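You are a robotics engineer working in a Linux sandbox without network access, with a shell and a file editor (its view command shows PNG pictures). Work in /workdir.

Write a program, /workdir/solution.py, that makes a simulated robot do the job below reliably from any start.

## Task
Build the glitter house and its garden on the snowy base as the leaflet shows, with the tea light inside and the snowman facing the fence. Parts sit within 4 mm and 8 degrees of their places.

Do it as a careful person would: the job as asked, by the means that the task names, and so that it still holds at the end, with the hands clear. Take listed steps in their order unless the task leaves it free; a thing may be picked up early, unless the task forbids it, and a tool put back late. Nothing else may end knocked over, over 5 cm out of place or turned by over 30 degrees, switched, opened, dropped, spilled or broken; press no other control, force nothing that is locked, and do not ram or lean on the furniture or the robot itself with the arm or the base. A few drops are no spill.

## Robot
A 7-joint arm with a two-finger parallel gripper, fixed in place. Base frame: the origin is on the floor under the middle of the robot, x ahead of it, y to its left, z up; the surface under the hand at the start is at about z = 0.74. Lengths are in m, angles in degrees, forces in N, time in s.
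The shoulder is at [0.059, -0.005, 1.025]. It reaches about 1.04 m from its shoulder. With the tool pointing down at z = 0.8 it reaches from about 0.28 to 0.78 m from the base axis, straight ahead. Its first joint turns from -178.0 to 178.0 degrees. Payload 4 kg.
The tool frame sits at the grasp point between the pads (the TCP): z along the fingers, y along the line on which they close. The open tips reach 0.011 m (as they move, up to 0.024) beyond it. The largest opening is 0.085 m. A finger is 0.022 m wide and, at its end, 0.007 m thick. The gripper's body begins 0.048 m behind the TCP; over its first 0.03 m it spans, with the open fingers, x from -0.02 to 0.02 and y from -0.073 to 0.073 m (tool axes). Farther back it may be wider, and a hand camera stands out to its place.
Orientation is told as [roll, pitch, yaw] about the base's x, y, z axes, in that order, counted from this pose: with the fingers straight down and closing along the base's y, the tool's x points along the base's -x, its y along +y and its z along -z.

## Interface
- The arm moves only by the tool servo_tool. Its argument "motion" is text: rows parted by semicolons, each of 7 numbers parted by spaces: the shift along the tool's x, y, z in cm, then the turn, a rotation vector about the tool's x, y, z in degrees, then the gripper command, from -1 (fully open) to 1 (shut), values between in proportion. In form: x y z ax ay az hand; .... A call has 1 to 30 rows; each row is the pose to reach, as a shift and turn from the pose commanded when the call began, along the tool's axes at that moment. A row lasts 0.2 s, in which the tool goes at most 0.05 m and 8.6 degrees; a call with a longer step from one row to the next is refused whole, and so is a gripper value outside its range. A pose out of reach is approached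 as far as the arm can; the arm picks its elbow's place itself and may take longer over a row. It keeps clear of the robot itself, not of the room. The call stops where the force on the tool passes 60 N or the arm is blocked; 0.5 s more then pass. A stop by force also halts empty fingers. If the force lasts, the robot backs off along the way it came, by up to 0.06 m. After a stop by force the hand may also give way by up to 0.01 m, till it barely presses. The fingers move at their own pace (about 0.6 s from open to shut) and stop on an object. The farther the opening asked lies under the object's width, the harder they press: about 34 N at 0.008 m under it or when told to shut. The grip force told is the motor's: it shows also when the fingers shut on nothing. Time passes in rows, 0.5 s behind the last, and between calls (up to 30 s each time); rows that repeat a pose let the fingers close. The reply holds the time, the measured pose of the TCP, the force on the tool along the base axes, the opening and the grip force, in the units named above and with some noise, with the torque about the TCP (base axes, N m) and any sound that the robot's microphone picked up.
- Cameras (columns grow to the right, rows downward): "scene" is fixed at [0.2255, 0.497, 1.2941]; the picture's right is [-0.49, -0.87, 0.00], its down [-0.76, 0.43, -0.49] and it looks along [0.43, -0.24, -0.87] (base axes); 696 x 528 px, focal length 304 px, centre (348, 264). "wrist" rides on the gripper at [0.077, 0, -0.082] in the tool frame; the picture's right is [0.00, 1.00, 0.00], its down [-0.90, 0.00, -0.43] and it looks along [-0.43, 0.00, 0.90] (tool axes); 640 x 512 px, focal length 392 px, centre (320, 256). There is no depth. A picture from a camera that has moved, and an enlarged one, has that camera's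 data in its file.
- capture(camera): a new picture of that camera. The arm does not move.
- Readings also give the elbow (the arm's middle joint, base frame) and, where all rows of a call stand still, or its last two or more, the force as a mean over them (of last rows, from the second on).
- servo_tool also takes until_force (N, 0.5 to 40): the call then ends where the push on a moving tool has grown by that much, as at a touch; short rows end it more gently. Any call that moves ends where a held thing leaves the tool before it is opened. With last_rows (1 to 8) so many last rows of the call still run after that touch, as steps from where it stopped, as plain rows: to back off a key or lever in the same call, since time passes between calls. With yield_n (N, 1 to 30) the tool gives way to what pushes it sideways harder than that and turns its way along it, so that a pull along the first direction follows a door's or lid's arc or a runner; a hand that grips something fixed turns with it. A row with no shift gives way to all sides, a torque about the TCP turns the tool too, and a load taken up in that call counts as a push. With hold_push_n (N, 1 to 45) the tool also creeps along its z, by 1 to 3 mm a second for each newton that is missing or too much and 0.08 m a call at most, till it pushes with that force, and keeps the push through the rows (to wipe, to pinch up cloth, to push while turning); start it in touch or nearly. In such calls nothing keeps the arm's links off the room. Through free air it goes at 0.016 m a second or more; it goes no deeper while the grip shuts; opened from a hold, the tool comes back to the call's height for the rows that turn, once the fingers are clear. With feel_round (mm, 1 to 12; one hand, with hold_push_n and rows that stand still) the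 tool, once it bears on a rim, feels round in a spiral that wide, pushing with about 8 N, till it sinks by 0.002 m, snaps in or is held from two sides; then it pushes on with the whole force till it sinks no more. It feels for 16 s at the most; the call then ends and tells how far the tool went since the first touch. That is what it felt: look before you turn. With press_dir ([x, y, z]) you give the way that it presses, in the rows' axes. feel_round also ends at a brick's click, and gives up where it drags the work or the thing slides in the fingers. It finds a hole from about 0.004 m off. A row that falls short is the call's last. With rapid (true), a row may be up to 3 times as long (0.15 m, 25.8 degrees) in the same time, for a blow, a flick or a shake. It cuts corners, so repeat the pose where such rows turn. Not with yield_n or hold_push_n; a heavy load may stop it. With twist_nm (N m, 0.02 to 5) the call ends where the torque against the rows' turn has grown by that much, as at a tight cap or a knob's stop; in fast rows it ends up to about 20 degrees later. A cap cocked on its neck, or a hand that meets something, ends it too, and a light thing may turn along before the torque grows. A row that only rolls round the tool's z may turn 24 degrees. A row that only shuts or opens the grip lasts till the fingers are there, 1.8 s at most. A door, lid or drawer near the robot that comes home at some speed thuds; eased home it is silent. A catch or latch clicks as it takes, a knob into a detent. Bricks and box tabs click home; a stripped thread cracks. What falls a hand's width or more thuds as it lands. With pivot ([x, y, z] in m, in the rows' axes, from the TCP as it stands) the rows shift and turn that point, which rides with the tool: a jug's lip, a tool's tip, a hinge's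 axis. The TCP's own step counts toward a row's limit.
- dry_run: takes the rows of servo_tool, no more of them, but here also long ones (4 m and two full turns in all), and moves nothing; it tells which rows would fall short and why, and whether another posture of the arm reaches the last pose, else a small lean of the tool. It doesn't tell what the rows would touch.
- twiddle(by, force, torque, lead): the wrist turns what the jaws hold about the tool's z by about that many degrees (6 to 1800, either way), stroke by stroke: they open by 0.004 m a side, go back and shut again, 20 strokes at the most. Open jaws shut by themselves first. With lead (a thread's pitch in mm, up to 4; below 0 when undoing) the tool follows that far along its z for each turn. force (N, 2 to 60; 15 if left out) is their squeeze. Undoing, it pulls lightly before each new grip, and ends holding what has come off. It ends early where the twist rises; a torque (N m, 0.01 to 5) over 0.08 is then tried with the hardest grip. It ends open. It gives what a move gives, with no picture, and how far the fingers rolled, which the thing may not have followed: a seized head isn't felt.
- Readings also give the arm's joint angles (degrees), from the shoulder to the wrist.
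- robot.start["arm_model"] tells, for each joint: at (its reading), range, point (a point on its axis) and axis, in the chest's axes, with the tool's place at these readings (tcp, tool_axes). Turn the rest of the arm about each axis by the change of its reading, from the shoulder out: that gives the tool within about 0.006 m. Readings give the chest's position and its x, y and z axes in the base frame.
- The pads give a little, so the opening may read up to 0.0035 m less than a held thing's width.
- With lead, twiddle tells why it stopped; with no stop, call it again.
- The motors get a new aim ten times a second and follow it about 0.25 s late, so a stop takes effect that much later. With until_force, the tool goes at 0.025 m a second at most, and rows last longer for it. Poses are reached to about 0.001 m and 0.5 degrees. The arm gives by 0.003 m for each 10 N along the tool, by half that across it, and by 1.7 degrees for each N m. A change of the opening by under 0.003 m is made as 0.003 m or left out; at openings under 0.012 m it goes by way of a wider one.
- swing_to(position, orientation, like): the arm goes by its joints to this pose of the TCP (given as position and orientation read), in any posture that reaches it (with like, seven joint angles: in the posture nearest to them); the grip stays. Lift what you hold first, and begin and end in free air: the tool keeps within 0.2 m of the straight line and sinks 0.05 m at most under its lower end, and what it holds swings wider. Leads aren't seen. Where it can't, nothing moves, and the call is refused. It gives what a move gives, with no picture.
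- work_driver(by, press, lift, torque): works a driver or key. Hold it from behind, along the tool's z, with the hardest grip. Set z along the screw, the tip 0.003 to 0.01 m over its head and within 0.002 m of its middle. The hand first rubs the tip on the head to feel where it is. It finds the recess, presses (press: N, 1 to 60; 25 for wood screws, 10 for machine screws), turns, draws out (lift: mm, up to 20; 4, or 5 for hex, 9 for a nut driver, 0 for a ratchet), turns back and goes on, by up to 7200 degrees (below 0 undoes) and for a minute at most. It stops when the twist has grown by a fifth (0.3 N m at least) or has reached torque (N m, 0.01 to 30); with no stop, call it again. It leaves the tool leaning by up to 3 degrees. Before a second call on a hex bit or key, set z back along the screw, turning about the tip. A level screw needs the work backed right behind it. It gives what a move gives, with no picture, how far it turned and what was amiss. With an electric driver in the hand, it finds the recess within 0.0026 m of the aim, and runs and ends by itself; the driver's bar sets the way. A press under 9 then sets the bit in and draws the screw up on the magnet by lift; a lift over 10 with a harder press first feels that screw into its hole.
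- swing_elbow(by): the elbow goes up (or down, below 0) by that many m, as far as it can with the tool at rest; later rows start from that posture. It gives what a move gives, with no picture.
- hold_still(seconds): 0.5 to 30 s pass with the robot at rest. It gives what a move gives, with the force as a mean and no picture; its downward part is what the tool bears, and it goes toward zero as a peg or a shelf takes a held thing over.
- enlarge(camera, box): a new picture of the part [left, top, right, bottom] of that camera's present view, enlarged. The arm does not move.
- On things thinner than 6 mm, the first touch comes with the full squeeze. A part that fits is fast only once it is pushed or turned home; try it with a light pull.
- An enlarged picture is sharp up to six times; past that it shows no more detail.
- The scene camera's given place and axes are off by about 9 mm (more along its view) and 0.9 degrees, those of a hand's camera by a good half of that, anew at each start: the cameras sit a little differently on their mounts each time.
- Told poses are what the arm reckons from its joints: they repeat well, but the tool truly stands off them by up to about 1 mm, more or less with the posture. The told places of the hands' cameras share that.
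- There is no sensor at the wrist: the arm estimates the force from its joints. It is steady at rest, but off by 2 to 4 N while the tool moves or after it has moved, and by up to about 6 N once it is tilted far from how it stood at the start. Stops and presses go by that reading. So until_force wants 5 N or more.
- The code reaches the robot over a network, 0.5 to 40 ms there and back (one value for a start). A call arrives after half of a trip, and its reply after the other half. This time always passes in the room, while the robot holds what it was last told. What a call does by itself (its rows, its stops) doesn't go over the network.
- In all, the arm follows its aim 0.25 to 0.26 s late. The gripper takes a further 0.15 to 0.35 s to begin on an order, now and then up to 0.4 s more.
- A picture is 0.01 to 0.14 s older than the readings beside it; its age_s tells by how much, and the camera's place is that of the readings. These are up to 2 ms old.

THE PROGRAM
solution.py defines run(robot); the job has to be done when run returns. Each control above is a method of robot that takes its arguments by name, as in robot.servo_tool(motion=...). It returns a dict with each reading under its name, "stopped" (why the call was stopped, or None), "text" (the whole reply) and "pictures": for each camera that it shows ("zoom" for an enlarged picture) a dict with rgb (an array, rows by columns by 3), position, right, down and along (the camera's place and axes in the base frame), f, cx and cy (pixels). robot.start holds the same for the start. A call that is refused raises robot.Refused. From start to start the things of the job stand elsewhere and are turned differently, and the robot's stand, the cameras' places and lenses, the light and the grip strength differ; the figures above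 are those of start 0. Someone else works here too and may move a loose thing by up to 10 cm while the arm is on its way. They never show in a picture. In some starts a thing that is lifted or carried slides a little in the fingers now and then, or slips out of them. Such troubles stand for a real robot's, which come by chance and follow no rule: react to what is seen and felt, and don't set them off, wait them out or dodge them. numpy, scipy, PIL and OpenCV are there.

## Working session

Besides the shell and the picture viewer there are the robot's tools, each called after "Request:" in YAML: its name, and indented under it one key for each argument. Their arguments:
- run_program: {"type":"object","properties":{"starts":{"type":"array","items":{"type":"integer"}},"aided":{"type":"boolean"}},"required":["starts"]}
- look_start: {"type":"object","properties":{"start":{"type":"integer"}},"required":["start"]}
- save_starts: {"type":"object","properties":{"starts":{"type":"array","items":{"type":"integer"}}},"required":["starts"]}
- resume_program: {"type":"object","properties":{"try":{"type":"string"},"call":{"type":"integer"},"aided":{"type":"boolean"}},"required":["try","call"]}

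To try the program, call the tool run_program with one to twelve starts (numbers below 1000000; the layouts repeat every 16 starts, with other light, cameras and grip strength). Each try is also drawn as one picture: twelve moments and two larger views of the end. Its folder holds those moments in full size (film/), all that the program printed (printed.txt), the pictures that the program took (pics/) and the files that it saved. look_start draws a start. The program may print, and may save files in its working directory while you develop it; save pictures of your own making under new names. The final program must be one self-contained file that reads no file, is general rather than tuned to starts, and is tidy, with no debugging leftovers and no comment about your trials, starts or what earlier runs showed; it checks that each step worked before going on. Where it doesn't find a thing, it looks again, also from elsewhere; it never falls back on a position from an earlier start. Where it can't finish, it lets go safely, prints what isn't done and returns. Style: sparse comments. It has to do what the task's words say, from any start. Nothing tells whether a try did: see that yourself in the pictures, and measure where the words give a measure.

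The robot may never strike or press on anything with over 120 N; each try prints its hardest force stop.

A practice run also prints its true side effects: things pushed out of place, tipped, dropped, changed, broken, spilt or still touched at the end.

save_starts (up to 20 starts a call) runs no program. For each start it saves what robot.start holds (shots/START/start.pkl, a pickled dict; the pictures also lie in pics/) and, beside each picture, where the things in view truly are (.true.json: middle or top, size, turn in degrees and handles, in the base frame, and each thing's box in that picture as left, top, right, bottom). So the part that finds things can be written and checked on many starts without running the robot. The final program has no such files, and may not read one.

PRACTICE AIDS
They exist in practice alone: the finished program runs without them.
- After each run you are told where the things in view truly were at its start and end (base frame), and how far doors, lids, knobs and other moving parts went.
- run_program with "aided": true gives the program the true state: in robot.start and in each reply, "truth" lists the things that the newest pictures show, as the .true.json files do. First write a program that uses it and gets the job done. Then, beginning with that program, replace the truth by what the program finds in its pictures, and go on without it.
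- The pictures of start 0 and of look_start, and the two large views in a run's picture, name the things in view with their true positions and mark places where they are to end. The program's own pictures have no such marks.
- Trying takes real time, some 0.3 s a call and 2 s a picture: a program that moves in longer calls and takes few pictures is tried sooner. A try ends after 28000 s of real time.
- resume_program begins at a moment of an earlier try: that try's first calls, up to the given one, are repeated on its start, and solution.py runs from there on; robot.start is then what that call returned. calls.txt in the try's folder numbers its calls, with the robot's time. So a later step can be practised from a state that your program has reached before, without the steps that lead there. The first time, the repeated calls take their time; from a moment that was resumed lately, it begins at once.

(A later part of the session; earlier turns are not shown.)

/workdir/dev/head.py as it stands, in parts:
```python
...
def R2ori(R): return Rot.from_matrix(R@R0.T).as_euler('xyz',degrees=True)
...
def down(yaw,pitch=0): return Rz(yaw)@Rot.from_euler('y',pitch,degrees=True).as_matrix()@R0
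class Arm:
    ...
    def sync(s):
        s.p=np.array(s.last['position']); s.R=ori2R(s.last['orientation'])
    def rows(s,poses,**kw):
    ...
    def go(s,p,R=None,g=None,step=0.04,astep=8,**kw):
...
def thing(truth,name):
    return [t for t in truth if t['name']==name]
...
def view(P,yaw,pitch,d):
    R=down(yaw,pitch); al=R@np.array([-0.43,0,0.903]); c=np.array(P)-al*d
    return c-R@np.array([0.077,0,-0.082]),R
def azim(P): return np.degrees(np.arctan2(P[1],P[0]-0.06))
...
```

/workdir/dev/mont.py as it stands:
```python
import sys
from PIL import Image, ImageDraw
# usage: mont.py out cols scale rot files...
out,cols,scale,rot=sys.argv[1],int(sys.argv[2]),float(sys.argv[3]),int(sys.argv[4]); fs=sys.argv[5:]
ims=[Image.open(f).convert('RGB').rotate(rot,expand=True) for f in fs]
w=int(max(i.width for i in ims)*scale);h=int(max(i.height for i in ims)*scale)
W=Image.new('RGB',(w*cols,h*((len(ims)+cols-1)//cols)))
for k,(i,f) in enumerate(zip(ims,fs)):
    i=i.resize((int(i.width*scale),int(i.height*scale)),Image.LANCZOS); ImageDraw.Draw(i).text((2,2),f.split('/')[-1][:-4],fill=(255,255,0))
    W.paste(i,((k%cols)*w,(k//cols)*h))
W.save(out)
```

View /workdir/pics/a.png

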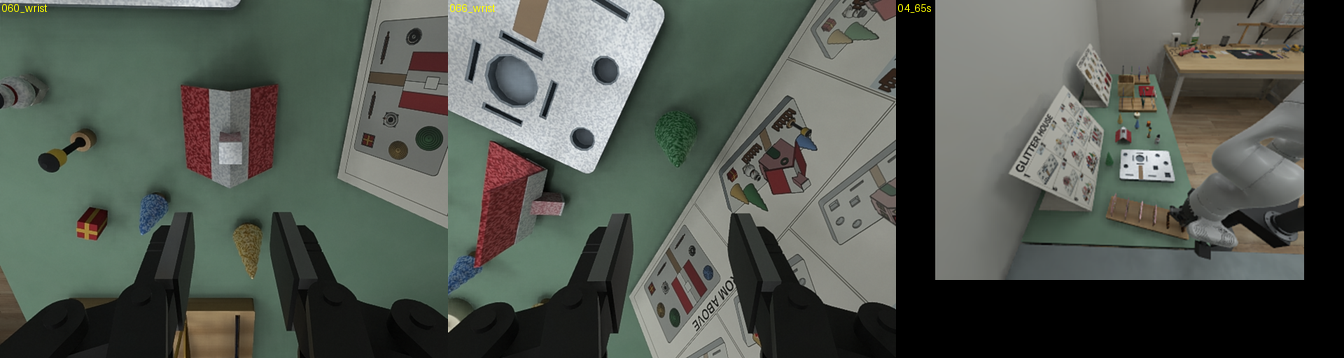

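```bash
cd /workdir
cd dev; cat > e6.py <<'EOF'
def tipz(w): return (np.sqrt(57.15**2-(w*500-5.2)**2)-32.8)/1000
def gc(w): return float(np.clip(1-w/0.0425,-1,1))
def run(robot):
    a=Arm(robot); T=list(robot.start['truth'])
    B=np.array(thing(T,'snowy base')[0]['centre']); az=azim(B); p,R=view(B,az-60,0,0.36)
    a.last=robot.swing_to(position=list(p),orientation=list(R2ori(R)),like=[az,35,0,70,0,75,120]); a.sync()
    for n,zs,R_,H in (('green tree',(.040,.047,.054),19,91),('gold tree',(.034,.040),16,74),('blue tree',(.029,.035),14,61)):
        P=np.array(thing(T,n)[0]['centre']); a.go([*P[:2],.92],down(azim(P)-60),gc(.045)); robot.capture(camera='wrist')
        for z in zs:
            w=2*(R_-(R_-3)*(z*1000-14)/(H-14))/1000; a.sync(); a.go([*P[:2],.74+z+tipz(w)],g=gc(w+.01)); L=[]
            for d in np.arange(1,-9,-1.):
                a.rows([(a.p,a.R,gc(w+.008))]); r=a.rows([(a.p,a.R,gc(w+d/1000))]*3)
                if r['finger_force']>.5: L.append((round(w*1000+d,1),round(r['opening']*1000,1),r['finger_force']))
                if r['finger_force']>10: break
            p=a.p.copy(); r=a.go(p+[0,0,.04]); t=thing(r['truth'],n)[0]
            print(n[:5],z,'%.1f'%(w*1000),' '.join('%.1f/%.1f/%.0f'%l for l in L),'up',r['opening'],r['finger_force'],t['foot_top_z'][0],t['tilt'])
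            a.go(p,step=.01); a.rows([(a.p,a.R,gc(w+.012))]*3)
        a.go([*P[:2],.92])
EOF
cat head.py e6.py > ../solution.py
```

```text
(no output)
```

Request:
run_program:
  starts: [1,24]
  aided: true

```text
start 1: the program ran to its end; ended at 187 s after 140 calls; force stops 0; side effects: none; picture: runs/007_start1/film.png
truly, at the start (base frame, m): snowy base middle [0.406, 0.317, 0.749], turned -136.0 degrees; picket fence middle [0.174, 0.416, 0.765], turned -57.0 degrees; picket fence middle [0.212, 0.441, 0.765], turned -57.0 degrees; low wall middle [0.251, 0.466, 0.774], turned -57.0 degrees; low wall middle [0.289, 0.491, 0.774], turned -57.0 degrees; door gable middle [0.328, 0.516, 0.792], turned -57.0 degrees; window gable middle [0.367, 0.541, 0.792], turned -57.0 degrees; battery tea light middle [0.668, 0.085, 0.76], turned 32.0 degrees; green tree middle [0.524, 0.428, 0.785], turned 0.0 degrees; gold tree middle [0.695, 0.201, 0.777], turned 126.0 degrees; blue tree middle [0.601, 0.16, 0.77], turned 142.0 degrees; snowman figure middle [0.454, 0.172, 0.77], turned 3.0 degrees; model lamp post middle [0.511, 0.166, 0.775], turned 71.0 degrees; tiny present middle [0.568, 0.097, 0.754], turned -59.0 degrees; red roof middle [0.6, 0.267, 0.774], turned 45.0 degrees; white snowman panel middle [0.674, -0.075, 0.793], turned -45.0 degrees
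truly, at the end (base frame, m): snowy base middle [0.406, 0.317, 0.749], turned -136.0 degrees; picket fence middle [0.174, 0.416, 0.765], turned -57.0 degrees; picket fence middle [0.212, 0.441, 0.765], turned -57.0 degrees; low wall middle [0.251, 0.466, 0.774], turned -57.0 degrees; low wall middle [0.289, 0.491, 0.774], turned -57.0 degrees; door gable middle [0.328, 0.516, 0.792], turned -57.0 degrees; window gable middle [0.367, 0.541, 0.792], turned -57.0 degrees; battery tea light middle [0.668, 0.085, 0.76], turned 32.0 degrees; green tree middle [0.525, 0.427, 0.785], turned -1.0 degrees; gold tree middle [0.695, 0.201, 0.777], turned 126.0 degrees; blue tree middle [0.6, 0.159, 0.77], turned 144.0 degrees; snowman figure middle [0.454, 0.172, 0.77], turned 3.0 degrees; model lamp post middle [0.511, 0.166, 0.775], turned 71.0 degrees; tiny present middle [0.568, 0.097, 0.754], turned -59.0 degrees; red roof middle [0.6, 0.267, 0.774], turned 45.0 degrees; teal forest panel middle [0.721, -0.028, 0.793], turned -45.0 degrees
green 0.04 27.2 24.2/24.9/1 23.2/24.3/5 22.2/24.0/7 21.2/23.7/12 up 0.0237 11.3 0.781 0
green 0.047 24.3 22.3/22.5/1 21.3/22.5/3 20.3/21.9/5 19.3/21.6/8 18.3/21.3/12 up 0.0213 11.6 0.78 1
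green 0.054 21.4 18.4/19.2/2 17.4/18.9/5 16.4/18.3/8 15.4/18.0/11 up 0.018 11.1 0.779 2
gold  0.034 23.3 20.3/21.3/2 19.3/20.7/6 18.3/20.7/13 up 0.0207 12.8 0.781 0
gold  0.04 20.7 17.7/18.3/1 16.7/18.3/6 15.7/18.0/10 up 0.018 10.6 0.779 0
blue  0.029 21.0 19.0/19.2/2 18.0/19.2/3 17.0/18.9/6 16.0/18.9/13 up 0.0189 13.3 0.78 0
blue  0.035 18.2 16.2/16.5/2 15.2/16.5/3 14.2/15.9/10 up 0.0159 10.6 0.779 3

start 24: the program ran to its end; ended at 195 s after 146 calls; force stops 0; side effects: none; picture: runs/007_start24/film.png
truly, at the start (base frame, m): snowy base middle [0.309, 0.338, 0.749], turned 36.0 degrees; picket fence middle [0.124, 0.437, 0.765], turned -57.0 degrees; picket fence middle [0.163, 0.462, 0.765], turned -57.0 degrees; low wall middle [0.202, 0.487, 0.774], turned -57.0 degrees; low wall middle [0.24, 0.512, 0.774], turned -57.0 degrees; door gable middle [0.279, 0.537, 0.792], turned -57.0 degrees; window gable middle [0.317, 0.562, 0.792], turned -57.0 degrees; battery tea light middle [0.507, 0.348, 0.76], turned 154.0 degrees; green tree middle [0.4, 0.21, 0.785], turned -97.0 degrees; gold tree middle [0.349, 0.127, 0.777], turned -123.0 degrees; blue tree middle [0.532, 0.289, 0.77], turned -6.0 degrees; snowman figure middle [0.494, 0.241, 0.77], turned 105.0 degrees; model lamp post middle [0.488, 0.093, 0.775], turned -78.0 degrees; tiny present middle [0.495, 0.14, 0.754], turned 130.0 degrees; red roof middle [0.622, 0.193, 0.774], turned -139.0 degrees; white snowman panel middle [0.604, -0.075, 0.793], turned -45.0 degrees
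truly, at the end (base frame, m): snowy base middle [0.309, 0.338, 0.749], turned 36.0 degrees; picket fence middle [0.124, 0.437, 0.765], turned -57.0 degrees; picket fence middle [0.163, 0.462, 0.765], turned -57.0 degrees; low wall middle [0.202, 0.487, 0.774], turned -57.0 degrees; low wall middle [0.24, 0.512, 0.774], turned -57.0 degrees; door gable middle [0.279, 0.537, 0.792], turned -57.0 degrees; window gable middle [0.317, 0.562, 0.792], turned -57.0 degrees; battery tea light middle [0.507, 0.348, 0.76], turned 154.0 degrees; green tree middle [0.4, 0.208, 0.785], turned -97.0 degrees; gold tree middle [0.348, 0.128, 0.777], turned -123.0 degrees; blue tree middle [0.532, 0.288, 0.77], turned 3.0 degrees; snowman figure middle [0.494, 0.241, 0.77], turned 105.0 degrees; model lamp post middle [0.488, 0.093, 0.775], turned -78.0 degrees; tiny present middle [0.495, 0.14, 0.754], turned 130.0 degrees; red roof middle [0.622, 0.193, 0.774], turned -139.0 degrees; glitter house leaflet middle [0.575, 0.515, 0.873], turned -46.0 degrees
green 0.04 27.2 24.2/25.2/2 23.2/24.5/3 22.2/24.0/7 21.2/23.6/9 20.2/23.1/13 up 0.0231 12.5 0.78 0
green 0.047 24.3 21.3/22.4/1 20.3/21.9/4 19.3/21.3/8 18.3/20.7/10 up 0.0207 9.9 0.781 1
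green 0.054 21.4 19.4/19.6/1 18.4/19.6/2 17.4/19.2/4 16.4/18.9/8 15.4/18.4/12 up 0.0184 11.7 0.78 2
STOP stopped in row 3: the held thing left the tool; the commanded pose is now the measured one
gold  0.034 23.3 21.3/21.6/1 20.3/22.4/1 19.3/21.3/4 18.3/20.7/10 up 0.0207 9.9 0.78 0
gold  0.04 20.7 17.7/18.4/1 16.7/18.4/4 15.7/18.4/8 14.7/18.4/14 up 0.0184 13.9 0.78 0
STOP stopped in row 3: the held thing left the tool; the commanded pose is now the measured one
blue  0.029 21.0 18.0/21.6/3 17.0/18.9/4 16.0/18.9/10 up 0.0145 0.1 0.74 1
STOP stopped in row 1: the held thing left the tool; the commanded pose is now the measured one
blue  0.035 18.2 15.2/16.3/4 14.2/16.3/6 13.2/16.0/11 up 0.016 11.5 0.78 2
```

```bash
cd /workdir
mkdir -p src; cat > src/a_kit.py <<'EOF'
"""Builds the glitter house and its garden on the snowy base, in the leaflet's order.

The hand camera is calibrated on the base. Parts are found by matching small solid models
to its pictures, gripped where the hand has room and reach, measured again in the fingers,
set into their sockets by feel, and checked. What has moved, tipped or dropped is looked
for again and stood up.
"""
import cv2
import numpy as np
from scipy import ndimage
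from scipy.optimize import least_squares
from scipy.spatial import ConvexHull, cKDTree
from scipy.spatial.transform import Rotation

MM = 0.001
X, Y, Z = np.eye(3)
TABLE_GUESS = 0.74
BOARD = 18 * MM  # height of the base and of the rack
DEPTH = 11 * MM  # of sockets and slots


class Setback(Exception):
    """A step did not work out; it may be tried afresh."""


# ---------------------------------------------------------------- poses

def turn(axis, degrees):
    return Rotation.from_rotvec(np.multiply(axis, degrees), degrees=True).as_matrix()


def rotvec(rot):
    return Rotation.from_matrix(rot).as_rotvec(degrees=True)


def pose(place=(0, 0, 0), rot=np.eye(3)):
    out = np.eye(4)
    out[:3, :3], out[:3, 3] = rot, place
    return out


def spin(degrees, place=(0, 0, 0)):
    return pose(place, turn(Z, degrees))


def shifted(frame, by):
    return pose(frame[:3, 3] + by, frame[:3, :3])


def inverse(frame):
    return pose(-frame[:3, 3] @ frame[:3, :3], frame[:3, :3].T)


def apply(frame, points):
    return points @ frame[:3, :3].T + frame[:3, 3]


def norm(vectors):
    return np.linalg.norm(vectors, axis=-1)


def unit(vectors):
    return vectors / (norm(vectors)[..., None] + 1e-12)


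def angle(a, b):
    return np.degrees(np.arccos(np.clip(unit(a) @ unit(b), -1, 1)))


def yaw_of(frame):
    return np.degrees(np.arctan2(frame[1, 0], frame[0, 0]))


def gap(a, b):
    """Distance and angle between two poses."""
    return norm(a[:3, 3] - b[:3, 3]), norm(rotvec(a[:3, :3].T @ b[:3, :3]))


def grid(centre, half, step):
    ticks = np.arange(-half, half + step / 2, step)
    return np.stack(np.meshgrid(centre[0] + ticks, centre[1] + ticks), -1).reshape(-1, 2)


# ---------------------------------------------------------------- the kit, in mm

class Piece:
    """A convex solid of one colour."""

    def __init__(self, colour, corners):
        self.colour = colour
        self.corners = np.array(corners, float) * MM
        self.hull = ConvexHull(self.corners)
        self.planes = np.unique(self.hull.equations.round(6), axis=0)
        self.centre = self.corners.mean(0)
        self.radius = norm(self.corners - self.centre).max()

    def skin(self, spacing):
        """Evenly spread surface points and their normals."""
        a, b, c = self.corners[self.hull.simplices].transpose(1, 0, 2)
        area = np.cumsum(norm(np.cross(b - a, c - a))) / 2
        k = np.arange(max(int(area[-1] / spacing ** 2), 1)) + 0.5
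        face = np.searchsorted(area, k / len(k) * area[-1])
        u, v = np.sqrt(k * 0.754878 % 1)[:, None], (k * 0.56984 % 1)[:, None]
        points = a[face] * (1 - u) + b[face] * u * (1 - v) + c[face] * u * v
        return points, self.hull.equations[face, :3]

    def contains(self, points):
        return (points @ self.planes[:, :3].T + self.planes[:, 3]).max(1) < 0.02 * MM


def box(colour, xs, ys, zs):
    return Piece(colour, [(x, y, z) for x in xs for y in ys for z in zs])


def slab(colour, outline, ys):
    return Piece(colour, [(x, y, z) for x, z in outline for y in ys])


def circle(radius, count=24, at=(0, 0)):
    a = np.arange(count) * 2 * np.pi / count
    return np.c_[at[0] + radius * np.cos(a), at[1] + radius * np.sin(a)]


def lathe(colour, *rings):
    return Piece(colour, [(x, y, z) for radius, z in rings for x, y in circle(radius)])


def ball(colour, radius, z):
    return lathe(colour, *[(radius * np.cos(a), z + radius * np.sin(a)) for a in np.linspace(-1.4, 1.4, 11)])


def board(colour, half_x, half_y, rounding):
    rim = [(x + np.sign(x) * (half_x - rounding), y + np.sign(y) * (half_y - rounding))
           for x, y in circle(rounding, 24) @ turn(Z, 7.5)[:2, :2]]
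    return Piece(colour, [(x, y, z) for x, y in rim for z in (0, BOARD / MM)])


class Grip:
    """The fingers close along `axis` on `centre`, with their tips `beyond` mm past it."""

    def __init__(self, centre, axis, width, beyond, cost=0.0):
        self.centre, self.axis = np.multiply(centre, MM), np.array(axis, float)
        self.width, self.beyond, self.cost = width * MM, beyond * MM, cost


class Shape:
    """A kind of thing. It looks the same in `folds` turns about its z (24 stands for round)."""

    def __init__(self, pieces, folds=1, grips=(), soft=False, panel=False, spacing=2.5):
        self.pieces, self.folds, self.grips, self.soft, self.panel = pieces, folds, grips, soft, panel
        self.corners = np.vstack([p.corners for p in pieces])
        self.height = self.corners[:, 2].max()
        self.middle = (self.corners.min(0) + self.corners.max(0)) / 2
        self.radius = norm(self.corners - self.middle).max()
        self.spacing = spacing * MM
        points, normals, colours = [], [], []
        for piece in pieces:
            p, n = piece.skin(self.spacing)
            bare = ~np.any([other.contains(p + 0.05 * MM * n) for other in pieces], axis=0)
            points.append(p[bare]), normals.append(n[bare]), colours.extend([piece.colour] * bare.sum())
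        self.skin, self.normals, self.colours = np.vstack(points), np.vstack(normals), np.array(colours)
        self.cloud = np.vstack([self.skin] + [p.corners[::1 + len(p.corners) // 50] for p in pieces])


def tree(colour, radius, height, grip_z, width):
    radii, zs = np.linspace(radius, 3, 6), np.linspace(14, height, 6)
    tiers = [lathe(colour, (radii[k], zs[k]), (radii[k + 1] - 1.2, zs[k + 1])) for k in range(4)]
    top = lathe(colour, (radii[4], zs[4]), (1.3, height - 1.2), (0.2, height))
    return Shape([lathe('trunk', (9, 0), (9, 14)), *tiers, top], 24,
                 [Grip((0, 0, grip_z), Y, width, 0)], soft=True)


def panel(colour, pieces, folds, grips):
    return Shape([box(colour, (-15, 15), (-1.5, 1.5), (0, 11))] + pieces, folds, grips, panel=True)


def window(x, z, half_x, half_z):
    return box('yellow', (x - half_x, x + half_x), (-1.7, 1.7), (z - half_z, z + half_z))


def gable(pieces, folds, grips):
    face = slab('pink', [(-32, 11), (32, 11), (32, 59), (0, 91), (-32, 59)], (-1.5, 1.5))
    return panel('pink', [face] + pieces, folds, grips + [Grip((0, 0, 46), X, 64, 10, 2.0)])


def roof():
    pieces = [box('pink', (-8, 8), (-8, 8), (42, 66.5)), box('snow', (-8.3, 8.3), (-8.3, 8.3), (66.5, 68))]
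    for s in (-1, 1):
        pieces.append(slab('red', [(0, 42), (0, 45.5), (42 * s, 3.5), (42 * s, 0)], (-39, 39)))
        pieces.append(slab('snow', [(0, 45.5), (0, 46.1), (16 * s, 30.1), (16 * s, 29.5)], (-39, 39)))
    grips = [Grip((0, 0, z), axis, 16, 9, cost) for axis in (X, Y) for z, cost in ((58, 0), (62, 0.5))]
    return Shape(pieces, 2, grips)


def snowman():
    nose = Piece('orange', [(0, -14.2, 45)] + [(x, -8.3, z) for x, z in circle(1.7, 8, (0, 45))])
    pieces = [box('grey', (-9, 9), (-9, 9), (0, 13)), ball('snow', 12.2, 24.5), ball('snow', 8.8, 43.5),
              lathe('red', (8, 34.5), (8, 38)), lathe('black', (8.4, 50.5), (8.4, 52)),
              lathe('black', (6, 52), (6, 61)), nose]
    return Shape(pieces, 1, [Grip((0, 0, 24.5), turn(Z, a)[:, 0], 24.4, 7) for a in range(-50, 51, 10)])


def fence():
    pickets = [slab('brown', [(x - 2.7, 11), (x + 2.7, 11), (x + 2.7, 32.5), (x, 36), (x - 2.7, 32.5)], (-1.5, 1.5))
               for x in np.linspace(-21.8, 21.8, 6)]
    rails = [box('brown', (-24, 24), (-1.4, 1.4), zs) for zs in ((11, 16.5), (26, 30))]
    grips = [Grip((x, 0, z), Y, 3, 6, abs(x) / 25 + (z - 25) / 8) for x in (0, -8.7, 8.7) for z in (25, 28, 31)]
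    return panel('brown', pickets + rails, 2, grips + [Grip((0, 0, 26), X, 49, 6, 3.0)])


def leaflet():
    return Shape([Piece('paper', [(x, y + dy, z) for x in (-210, 210) for y, z in ((0, 0), (189, 265))
                                  for dy in (0, 4)])], spacing=9)


SHAPES = {
    'tea light': Shape([lathe('cream', (18.5, 0), (18.5, 22.2), (17.7, 23)),
                        lathe('orange', (2, 23), (4, 29), (0.5, 40))], 24,
                       [Grip((0, 0, 18), Y, 37, 5), Grip((0, 0, 21), Y, 37, 4, 1.0),
                        Grip((0, 0, 12), Y, 37, 5, 2.0)]),
    'window gable': gable([window(0, 43, 10, 10)], 2, [Grip((0, 0, 75), Y, 3, 9)]),
    'door gable': gable([slab('dark green', circle(8.3, 16, (0, 64)), (-4.5, -1.5)),
                         slab('dark green', [(-9.5, 11), (9.5, 11), *circle(9.5, 16, (0, 34.5))], (-2.1, -1.5))], 1,
                        [Grip((0, 0, 81), Y, 3, 7)]
                        + [Grip((s * x, 0, z), Y, 3, 7, 0.5) for s in (-1, 1) for x, z in ((12, 76), (21, 60))]),
    'low wall': panel('pink', [box('pink', (-27.5, 27.5), (-1.5, 1.5), (11, 55)),
                               window(-13, 33.5, 6.8, 8.3), window(13, 33.5, 6.8, 8.3)], 2,
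                      [Grip((0, 0, 44), Y, 3, 10), Grip((0, 0, 36), X, 55, 8, 3.0)]),
    'roof': roof(),
    'green tree': tree('green', 19, 91, 41, 24.6),
    'gold tree': tree('gold', 16, 74, 35, 21.0),
    'blue tree': tree('blue', 14, 61, 30, 18.8),
    'present': Shape([box('red', (-10, 10), (-10, 10), (0, 28)), box('yellow', (-2, 2), (-10.1, 10.1), (0.2, 28.1)),
                      box('yellow', (-10.1, 10.1), (-2, 2), (0.2, 28.1))], 4,
                     [Grip((0, 0, z), axis, 20, 6, cost) for axis in (X, Y)
                      for z, cost in ((20, 0), (24, 0.5), (14, 2.0))], spacing=2),
    'snowman': snowman(),
    'lamp post': Shape([lathe('wood', (9, 0), (9, 14.5)), lathe('black', (5, 14.5), (3, 20)),
                        lathe('black', (3, 20), (3, 51)), lathe('yellow', (7, 51), (7, 64)),
                        lathe('black', (7.9, 64), (1.5, 70))], 24, [Grip((0, 0, 58), Y, 15.6, 8)], spacing=2),
    'fence': fence(),
}
RACK = Shape([board('wood', 37.5, 135, 4)], 2, spacing=5)
RACK_SLOTS = [pose((0, y * MM, BOARD - DEPTH)) for y in range(-115, 116, 46)]
LEAFLET = leaflet()

# The leaflet's steps: part, socket (x, y, turn) on the base, and the side from which to come in.
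STEPS = [
    ('tea light', (-25, 28, 0), (0, 0)),
    ('window gable', (-25, 58, 0), (0, 0)),
    ('low wall', (-55.5, 28, 90), (0, -4)),
    ('low wall', (5.5, 28, 90), (0, -4)),
    ('door gable', (-25, -2, 0), (0, -4)),
    ('roof', (-25, 28, 0), (0, 0)),
    ('blue tree', (-92, 46, 0), (0, 0)),
    ('gold tree', (88, 8, 0), (0, 0)),
    ('green tree', (56, 48, 0), (0, 0)),
    ('present', (86, -50, 0), (0, 0)),
    ('snowman', (40, -18, 0), (0, 0)),
    ('lamp post', (-88, -16, 0), (0, 0)),
    ('fence', (-72, -58, 0), (0, 0)),
    ('fence', (22, -58, 0), (0, 0)),
]
ROOF_SEAT = BOARD + 38 * MM


def seat_of(name, socket):
    x, y, yaw = socket
    return spin(yaw, (x * MM, y * MM, ROOF_SEAT if name == 'roof' else BOARD - DEPTH))


def base_marks():
    """Outlines of the sockets' mouths and of the path."""
    def oblong(half_x, half_y):
        return np.array([(-half_x, -half_y), (half_x, -half_y), (half_x, half_y), (-half_x, half_y)])

    marks = [('path', oblong(9, 33) + (-25, -42))]
    for name, (x, y, yaw), _ in STEPS:
        if SHAPES[name].panel:
            outline = oblong(16.9, 3.15) @ turn(Z, yaw)[:2, :2]
        elif SHAPES[name].folds == 24:
            outline = circle(21 if name == 'tea light' else 11.1, 12) @ turn(Z, 15)[:2, :2]
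        elif name != 'roof':
            outline = oblong(11.75, 11.75) if name == 'present' else oblong(10.75, 10.75)
        else:
            continue
        marks.append(('hole', outline + (x, y)))
    return marks


def base_edges():
    """Points on the borders of the snow, and the way out of the snow at each."""
    rim = np.array([(-112, -76), (-112, 76), (112, 76), (112, -76)])
    points, normals = [], []
    for outline, spare in [(rim, 9)] + [(outline, 1) for _, outline in base_marks()]:
        for a, b in zip(outline, np.roll(outline, -1, 0)):
            along, length = unit(b - a), norm(b - a) - 2 * spare
            count = max(int(length / 3), 1)
            for k in range(count):
                points.append([*(a + along * (spare + length * (k + 0.5) / count)) * MM, BOARD])
                normals.append([-along[1], along[0], 0])
    return np.array(points), np.array(normals)


BASE = Shape([board('snow', 112, 76, 8)] + [Piece(colour, [(x, y, z) for x, y in outline for z in (17, 18.1)])
                                           for colour, outline in base_marks()], spacing=4)
BASE_EDGES = base_edges()


class Thing:
    """A thing on the table; one that has a holder moves with it."""

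    def __init__(self, name, shape, local, holder=None):
        self.name, self.shape, self.local, self.holder = name, shape, local, holder

    @property
    def pose(self):
        return self.local if self.holder is None else self.holder.pose @ self.local

    @property
    def middle(self):
        return apply(self.pose, self.shape.middle)

    def put(self, frame, holder=None):
        self.holder, self.local = holder, frame if holder is None else inverse(holder.pose) @ frame
EOF
cat > src/b_arm.py <<'EOF'


# ---------------------------------------------------------------- the arm and its hand

FINGERS_DOWN = np.diag([-1.0, 1.0, -1.0])
WIDEST = 85 * MM
CAMERA_AT = np.array([0.077, 0, -0.082])
CAMERA_ALONG = unit(np.array([-0.43, 0, 0.90]))


def tip_reach(opening):
    """How far the finger tips stand out beyond the TCP."""
    return (np.sqrt(57.15 ** 2 - (opening / MM / 2 - 5.2) ** 2) - 32.8) * MM


def hand_boxes(opening):
    """The +y half of the hand as boxes (centres, half sizes) in the tool frame; the pad is first."""
    y, tip = opening / MM / 2, tip_reach(opening) / MM
    boxes = [((0, y + 3.5, tip - 19), (11, 3.5, 19)), ((0, y + 10, tip - 25), (11, 4, 19)),
             ((0, y + 17, tip - 52), (15, 17, 7)), ((0, 0, -78), (15, 44, 28)), ((0, 0, -200), (38, 38, 96)),
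             ((-43, 0, -107), (14, 19, 22)), ((82, 0, -104), (19, 15, 19)), ((40, 0, -160), (41, 46, 24))]
    knuckle = np.array([57 + y / 6, -68 - y * 0.58])
    for start, end, half_x in (((y + 26, tip - 54), knuckle, 14), ((y + 7, tip - 45), (12.7, -81), 19.5)):
        boxes += [((0, *at), (half_x, 7.5, 7.5)) for at in np.linspace(start, end, 5)[1:]]
    return np.array(boxes, float).transpose(1, 0, 2) * MM


def hand_shape(opening, margin=1.2):
    """The part of the hand that its camera can see."""
    pieces = [box('black', *[(c - h - margin, c + h + margin) for c, h in zip(centre * (1, side, 1), half)])
              for centre, half in zip(*hand_boxes(opening) / MM) if centre[2] > -76 for side in (-1, 1)]
    return Shape(pieces, spacing=1000)


def tool_pose(place, yaw, pitch=0.0):
    return pose(place, turn(Z, yaw) @ turn(Y, pitch) @ FINGERS_DOWN)


def view_pose(target, yaw, pitch, distance):
    """The tool pose from which the hand camera looks at `target`."""
    rot = tool_pose(target, yaw, pitch)[:3, :3]
    return pose(target - rot @ (CAMERA_AT + CAMERA_ALONG * distance), rot)


def lean_and_yaw(tool):
    """Splits a tool orientation into a turn about the vertical, followed by a lean."""
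    lean = unit(np.cross(-Z, tool[:3, 2])) * angle(-Z, tool[:3, 2])
    return lean, yaw_of(turn(lean, -1) @ tool[:3, :3] @ FINGERS_DOWN)


class Arm:
    def __init__(self, robot):
        self.robot = robot
        model = robot.start['arm_model']
        joints = np.array(model['point'])
        self.shoulder = robot.start['chest position'] + np.r_[joints[0, :2], joints[1, 2]]
        self.span = norm(joints[3] - joints[1]) + norm(joints[5] - joints[3])
        self.hand_length = norm(model['tcp'] - joints[5])
        self.asked = WIDEST
        self.note(robot.start)

    def note(self, reply):
        self.reply = reply
        rot = Rotation.from_euler('xyz', reply['orientation'], degrees=True).as_matrix()
        self.pose = pose(reply['position'], rot @ FINGERS_DOWN)
        self.opening, self.squeeze = reply['opening'], reply['finger_force']
        return reply

    def bearing(self, place):
        return np.degrees(np.arctan2(place[1] - self.shoulder[1], place[0] - self.shoulder[0]))

    def wrist(self, tool):
        return tool[:3, 3] - self.hand_length * tool[:3, 2]

    def slack(self, tool):
        """How much farther the arm could stretch."""
        return self.span - norm(self.wrist(tool) - self.shoulder)

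    def winding(self, tool, near=-180.0):
        """The hand's turn against the arm's plane; the last joint allows about -360 to 0."""
        return near + (lean_and_yaw(tool)[1] - self.bearing(self.wrist(tool)) - near + 180) % 360 - 180

    def within_reach(self, tool, slack=0.012):
        """The same pose, leaned outward as far as the reach demands."""
        axis = turn(Z, self.bearing(tool[:3, 3])) @ -Y
        for degrees in range(0, 60, 2):
            leaned = pose(tool[:3, 3], turn(axis, degrees) @ tool[:3, :3])
            if self.slack(leaned) >= slack:
                break
        return leaned

    def line(self, start, goal, step, unwind=False):
        """Poses from start to goal; with `unwind`, round the way that the last joint allows."""
        (lean0, yaw0), (lean1, yaw1) = lean_and_yaw(start), lean_and_yaw(goal)
        by = (yaw1 - yaw0 + 180) % 360 - 180
        if unwind:
            now = self.winding(start, self.reply['joint angles'][6] - 180)
            swing = (self.bearing(self.wrist(goal)) - self.bearing(self.wrist(start)) + 180) % 360 - 180
            ways = [by + k for k in (-360, 0, 360) if -368 < now + by + k - swing < 8]
            by = min(ways, key=abs)
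        shift = goal[:3, 3] - start[:3, 3]
        count = int(max(norm(shift) / step, (abs(by) + norm(lean1 - lean0)) / 7.5)) + 1
        return [pose(start[:3, 3] + shift * s,
                     turn(lean0 + (lean1 - lean0) * s, 1) @ turn(Z, yaw0 + by * s) @ FINGERS_DOWN)
                for s in np.arange(1, count + 1) / count]

    def rows(self, poses):
        hand = np.clip(1 - 2 * self.asked / WIDEST, -1, 1)
        steps = [inverse(self.pose) @ p for p in poses]
        return '; '.join(' '.join(f'{v:.4f}' for v in (*s[:3, 3] * 100, *rotvec(s[:3, :3]), hand)) for s in steps)

    def follow(self, poses, **options):
        """Goes through the poses; returns why it was stopped, or None."""
        while poses:
            path = self.dense([self.pose] + poses)
            batch, poses = path[:20], path[20:]
            rest = [] if poses or options else [batch[-1]]
            stopped = self.note(self.robot.servo_tool(motion=self.rows(batch + rest), **options))['stopped']
            if stopped:
                return stopped
        return None

    @staticmethod
    def dense(poses):
        out = []
        for a, b in zip(poses, poses[1:]):
            distance, degrees = gap(a, b)
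            count = int(max(distance / 0.048, degrees / 8.4)) + 1
            by = rotvec(a[:3, :3].T @ b[:3, :3])
            out += [pose(a[:3, 3] + (b[:3, 3] - a[:3, 3]) * s, a[:3, :3] @ turn(by, s))
                    for s in np.arange(1, count + 1) / count]
        return out

    def move(self, goal, step=0.02, **options):
        return self.follow(self.line(self.pose, goal, step), **options)

    def settle(self, goal):
        """Takes out what a long move has left over."""
        for _ in range(3):
            distance, degrees = gap(self.pose, goal)
            if distance < 0.2 * MM and degrees < 0.2 or self.move(goal, 0.01):
                break

    def fingers(self, opening):
        self.asked = min(opening, WIDEST)
        self.note(self.robot.servo_tool(motion=self.rows([self.pose] * 4)))

    def swing(self, goal):
        """Goes to a pose in free air by the joints, into the elbow-up posture."""
        orientation = Rotation.from_matrix(goal[:3, :3] @ FINGERS_DOWN).as_euler('xyz', degrees=True)
        like = [self.bearing(goal[:3, 3]), 30, 0, 80, 0, 70, self.winding(goal) + 180]
        self.note(self.robot.swing_to(position=goal[:3, 3].tolist(), orientation=orientation.tolist(),
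                                      like=[float(v) for v in like]))

    def reaches(self, poses):
        return 'fall short' not in self.robot.dry_run(motion=self.rows(poses))['text']
EOF
cat > dev/d1.py <<'EOF'

import pickle
def run(robot):
    arm=Arm(robot); T={}
    def upd(r):
        for t in r['truth']: T.setdefault(t['name'],[]); T[t['name']]=[u for u in T[t['name']] if norm(np.array(u['centre'])-t['centre'])>.01 and t['name'] in('low wall','picket fence')]+[t]
    upd(robot.start); B=np.array(T['snowy base'][0]['centre']); B[2]=.758; az=arm.bearing(B); log=[]
    def go(p):
        s=arm.follow([arm.within_reach(q) for q in arm.line(arm.pose,p,.04,True)])
        if s: print('STOP',s)
    def shot(tag):
        r=robot.capture(camera='wrist'); upd(r); log.append((tag,r['pictures']['wrist'],arm.pose,arm.opening,r['truth']))
    arm.swing(arm.within_reach(view_pose(B,az-25,12,.36))); shot('first')
    for a in (32,10,-12,-34,-54):
        P=np.r_[arm.shoulder[:2],.74]+turn(Z,az+a)@[.58,0,0]
        go(view_pose(P,az+a-15,10,.42)); shot('survey')
    for rel,pitch,d in ((-20,-12,.24),(-100,8,.24),(-190,18,.27)):
        go(view_pose(B,az+rel,pitch,d)); shot('calib')
    arm.fingers(.03)
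    for n in ('picket fence','low wall','door gable','battery tea light','green tree','gold tree','blue tree','snowman figure','model lamp post','tiny present','red roof'):
        t=T[n][0]; P=np.array(t['centre']); yaw=t['yaw'] if t['size'][1]<.01 else arm.bearing(P)-60
        go(tool_pose([*P[:2],.895],yaw)); shot(n)
    pickle.dump((log,T),open('log.pkl','wb'))
EOF
cat src/a_kit.py src/b_arm.py dev/d1.py > solution.py; time python3 -c "import solution as s; print({k:(len(v.skin),len(v.cloud)) for k,v in s.SHAPES.items()},len(s.BASE.cloud),len(s.LEAFLET.cloud),len(s.BASE_EDGES[0]))"
```

```text
{'tea light': (801, 873), 'window gable': (1555, 1581), 'door gable': (1576, 1662), 'low wall': (988, 1020), 'roof': (3466, 3514), 'green tree': (1170, 1446), 'gold tree': (847, 1123), 'blue tree': (648, 924), 'present': (769, 793), 'snowman': (787, 1036), 'lamp post': (740, 980), 'fence': (534, 618)} 5321 3451 532
real	0m0.527s
user	0m0.567s
sys	0m0.069s
```

Request:
run_program:
  starts: [3,5,9,10]
  aided: true

```text
start 3: the program ran to its end; ended at 48 s after 41 calls; force stops 0; side effects: none; picture: runs/008_start3/film.png
truly, at the start (base frame, m): snowy base middle [0.518, 0.397, 0.749], turned -43.0 degrees; picket fence middle [0.277, 0.4, 0.765], turned -39.0 degrees; picket fence middle [0.306, 0.436, 0.765], turned -39.0 degrees; low wall middle [0.335, 0.471, 0.774], turned -39.0 degrees; low wall middle [0.364, 0.507, 0.774], turned -39.0 degrees; door gable middle [0.394, 0.543, 0.792], turned -39.0 degrees; window gable middle [0.423, 0.578, 0.792], turned -39.0 degrees; battery tea light middle [0.351, 0.289, 0.76], turned -79.0 degrees; green tree middle [0.574, 0.088, 0.785], turned 111.0 degrees; gold tree middle [0.579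, 0.005, 0.777], turned 110.0 degrees; blue tree middle [0.518, 0.188, 0.77], turned 165.0 degrees; snowman figure middle [0.515, 0.105, 0.77], turned 144.0 degrees; model lamp post middle [0.623, 0.052, 0.775], turned -88.0 degrees; tiny present middle [0.857, 0.269, 0.754], turned -133.0 degrees; red roof middle [0.66, 0.242, 0.774], turned -150.0 degrees; white snowman panel middle [0.71, -0.04, 0.793], turned -45.0 degrees
truly, at the end (base frame, m): snowy base middle [0.518, 0.397, 0.749], turned -43.0 degrees; picket fence middle [0.277, 0.4, 0.765], turned -39.0 degrees; picket fence middle [0.306, 0.436, 0.765], turned -39.0 degrees; low wall middle [0.335, 0.471, 0.774], turned -39.0 degrees; low wall middle [0.364, 0.507, 0.774], turned -39.0 degrees; door gable middle [0.394, 0.543, 0.792], turned -39.0 degrees; window gable middle [0.423, 0.578, 0.792], turned -39.0 degrees; battery tea light middle [0.351, 0.289, 0.76], turned -79.0 degrees; green tree middle [0.574, 0.088, 0.785], turned 111.0 degrees; gold tree middle [0.579, 0.005, 0.777], turned 110.0 degrees; blue tree middle [0.518, 0.188, 0.77], turned 165.0 degrees; snowman figure middle [0.515, 0.105, 0.77], turned 144.0 degrees; model lamp post middle [0.623, 0.052, 0.775], turned -88.0 degrees; tiny present middle [0.857, 0.269, 0.754], turned -133.0 degrees; red roof middle [0.66, 0.242, 0.774], turned -150.0 degrees; blue sky panel middle [0.849, 0.1, 0.793], turned -45.0 degrees

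start 5: the program ran to its end; ended at 54 s after 41 calls; force stops 0; side effects: none; picture: runs/008_start5/film.png
truly, at the start (base frame, m): snowy base middle [0.479, 0.466, 0.749], turned -44.0 degrees; picket fence middle [0.237, 0.511, 0.765], turned -49.0 degrees; picket fence middle [0.271, 0.542, 0.765], turned -49.0 degrees; low wall middle [0.306, 0.572, 0.774], turned -49.0 degrees; low wall middle [0.341, 0.602, 0.774], turned -49.0 degrees; door gable middle [0.375, 0.633, 0.792], turned -49.0 degrees; window gable middle [0.41, 0.663, 0.792], turned -49.0 degrees; battery tea light middle [0.541, 0.305, 0.76], turned 130.0 degrees; green tree middle [0.516, 0.24, 0.785], turned 63.0 degrees; gold tree middle [0.429, 0.31, 0.777], turned 31.0 degrees; blue tree middle [0.751, 0.28, 0.77], turned 170.0 degrees; snowman figure middle [0.336, 0.411, 0.77], turned 123.0 degrees; model lamp post middle [0.621, 0.274, 0.775], turned 98.0 degrees; tiny present middle [0.596, 0.088, 0.754], turned 55.0 degrees; red roof middle [0.681, 0.359, 0.774], turned 34.0 degrees; white snowman panel middle [0.71, 0.031, 0.793], turned -45.0 degrees
truly, at the end (base frame, m): snowy base middle [0.479, 0.466, 0.749], turned -44.0 degrees; picket fence middle [0.237, 0.511, 0.765], turned -49.0 degrees; picket fence middle [0.271, 0.542, 0.765], turned -49.0 degrees; low wall middle [0.306, 0.572, 0.774], turned -49.0 degrees; low wall middle [0.341, 0.602, 0.774], turned -49.0 degrees; door gable middle [0.375, 0.633, 0.792], turned -49.0 degrees; window gable middle [0.41, 0.663, 0.792], turned -49.0 degrees; battery tea light middle [0.541, 0.305, 0.76], turned 130.0 degrees; green tree middle [0.516, 0.24, 0.785], turned 63.0 degrees; gold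 tree middle [0.429, 0.31, 0.777], turned 31.0 degrees; blue tree middle [0.751, 0.28, 0.77], turned 170.0 degrees; snowman figure middle [0.336, 0.411, 0.77], turned 123.0 degrees; model lamp post middle [0.621, 0.274, 0.775], turned 98.0 degrees; tiny present middle [0.596, 0.088, 0.754], turned 55.0 degrees; red roof middle [0.681, 0.359, 0.774], turned 34.0 degrees; glitter house leaflet middle [0.667, 0.625, 0.873], turned -45.0 degrees

start 9: the program ran to its end; ended at 48 s after 41 calls; force stops 0; side effects: none; picture: runs/008_start9/film.png
truly, at the start (base frame, m): snowy base middle [0.585, 0.162, 0.749], turned -2.0 degrees; picket fence middle [0.479, 0.326, 0.765], turned -80.0 degrees; picket fence middle [0.524, 0.334, 0.765], turned -80.0 degrees; low wall middle [0.569, 0.342, 0.774], turned -80.0 degrees; low wall middle [0.615, 0.35, 0.774], turned -80.0 degrees; door gable middle [0.66, 0.359, 0.792], turned -80.0 degrees; window gable middle [0.705, 0.367, 0.792], turned -80.0 degrees; battery tea light middle [0.564, -0.141, 0.76], turned -1.0 degrees; green tree middle [0.525, -0.206, 0.785], turned -41.0 degrees; gold tree middle [0.555, -0.028, 0.777], turned 115.0 degrees; blue tree middle [0.653, -0.212, 0.77], turned -36.0 degrees; snowman figure middle [0.654, -0.128, 0.77], turned -36.0 degrees; model lamp post middle [0.659, -0.033, 0.775], turned 170.0 degrees; tiny present middle [0.44, -0.211, 0.754], turned 52.0 degrees; red roof middle [0.752, -0.162, 0.774], turned -77.0 degrees; wall stand middle [0.592, 0.346, 0.749], turned -80.0 degrees
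truly, at the end (base frame, m): snowy base middle [0.585, 0.162, 0.749], turned -2.0 degrees; low wall middle [0.569, 0.342, 0.774], turned -80.0 degrees; low wall middle [0.615, 0.35, 0.774], turned -80.0 degrees; door gable middle [0.66, 0.359, 0.792], turned -80.0 degrees; window gable middle [0.705, 0.367, 0.792], turned -80.0 degrees; battery tea light middle [0.564, -0.141, 0.76], turned -1.0 degrees; green tree middle [0.525, -0.206, 0.785], turned -41.0 degrees; gold tree middle [0.555, -0.028, 0.777], turned 115.0 degrees; blue tree middle [0.653, -0.212, 0.77], turned -36.0 degrees; snowman figure middle [0.654, -0.128, 0.77], turned -36.0 degrees; model lamp post middle [0.659, -0.033, 0.775], turned 170.0 degrees; tiny present middle [0.44, -0.211, 0.754], turned 52.0 degrees; red roof middle [0.752, -0.162, 0.774], turned -77.0 degrees; blue sky panel middle [0.671, -0.33, 0.793], turned -90.0 degrees; gold deer panel middle [0.605, -0.33, 0.793], turned -90.0 degrees; slotted stand middle [0.575, -0.33, 0.75], turned -90.0 degrees

start 10: the program ran to its end; ended at 47 s after 41 calls; force stops 0; side effects: none; picture: runs/008_start10/film.png
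truly, at the start (base frame, m): snowy base middle [0.334, 0.512, 0.749], turned -43.0 degrees; picket fence middle [0.071, 0.598, 0.765], turned -48.0 degrees; picket fence middle [0.105, 0.628, 0.765], turned -48.0 degrees; low wall middle [0.139, 0.659, 0.774], turned -48.0 degrees; low wall middle [0.174, 0.69, 0.774], turned -48.0 degrees; door gable middle [0.208, 0.721, 0.792], turned -48.0 degrees; window gable middle [0.242, 0.751, 0.792], turned -48.0 degrees; battery tea light middle [0.505, 0.442, 0.76], turned -121.0 degrees; green tree middle [0.45, 0.37, 0.785], turned -168.0 degrees; gold tree middle [0.461, 0.545, 0.777], turned -136.0 degrees; blue tree middle [0.275, 0.383, 0.77], turned 150.0 degrees; snowman figure middle [0.32, 0.343, 0.77], turned 108.0 degrees; model lamp post middle [0.256, 0.327, 0.775], turned -47.0 degrees; tiny present middle [0.486, 0.214, 0.754], turned -110.0 degrees; red roof middle [0.653, 0.46, 0.774], turned 124.0 degrees; wall stand middle [0.156, 0.674, 0.749], turned -48.0 degrees
truly, at the end (base frame, m): snowy base middle [0.334, 0.512, 0.749], turned -43.0 degrees; picket fence middle [0.071, 0.598, 0.765], turned -48.0 degrees; picket fence middle [0.105, 0.628, 0.765], turned -48.0 degrees; low wall middle [0.139, 0.659, 0.774], turned -48.0 degrees; low wall middle [0.174, 0.69, 0.774], turned -48.0 degrees; door gable middle [0.208, 0.721, 0.792], turned -48.0 degrees; window gable middle [0.242, 0.751, 0.792], turned -48.0 degrees; battery tea light middle [0.505, 0.442, 0.76], turned -121.0 degrees; green tree middle [0.45, 0.37, 0.785], turned -168.0 degrees; gold tree middle [0.461, 0.545, 0.777], turned -136.0 degrees; blue tree middle [0.275, 0.383, 0.77], turned 150.0 degrees; snowman figure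 middle [0.32, 0.343, 0.77], turned 108.0 degrees; model lamp post middle [0.256, 0.327, 0.775], turned -47.0 degrees; tiny present middle [0.486, 0.214, 0.754], turned -110.0 degrees; red roof middle [0.653, 0.46, 0.774], turned 124.0 degrees; blue sky panel middle [0.708, 0.242, 0.793], turned -45.0 degrees
```

```bash
cd /workdir
python3 dev/mont.py pics/a.png 5 0.5 180 $(ls runs/008_start3/pics/*wrist.png | sed -n '2,7p;11,14p') $(ls runs/008_start10/pics/*wrist.png | sed -n '3,7p') $(ls runs/008_start9/pics/*wrist.png | sed -n '15,19p')
```

```text
(no output)
```

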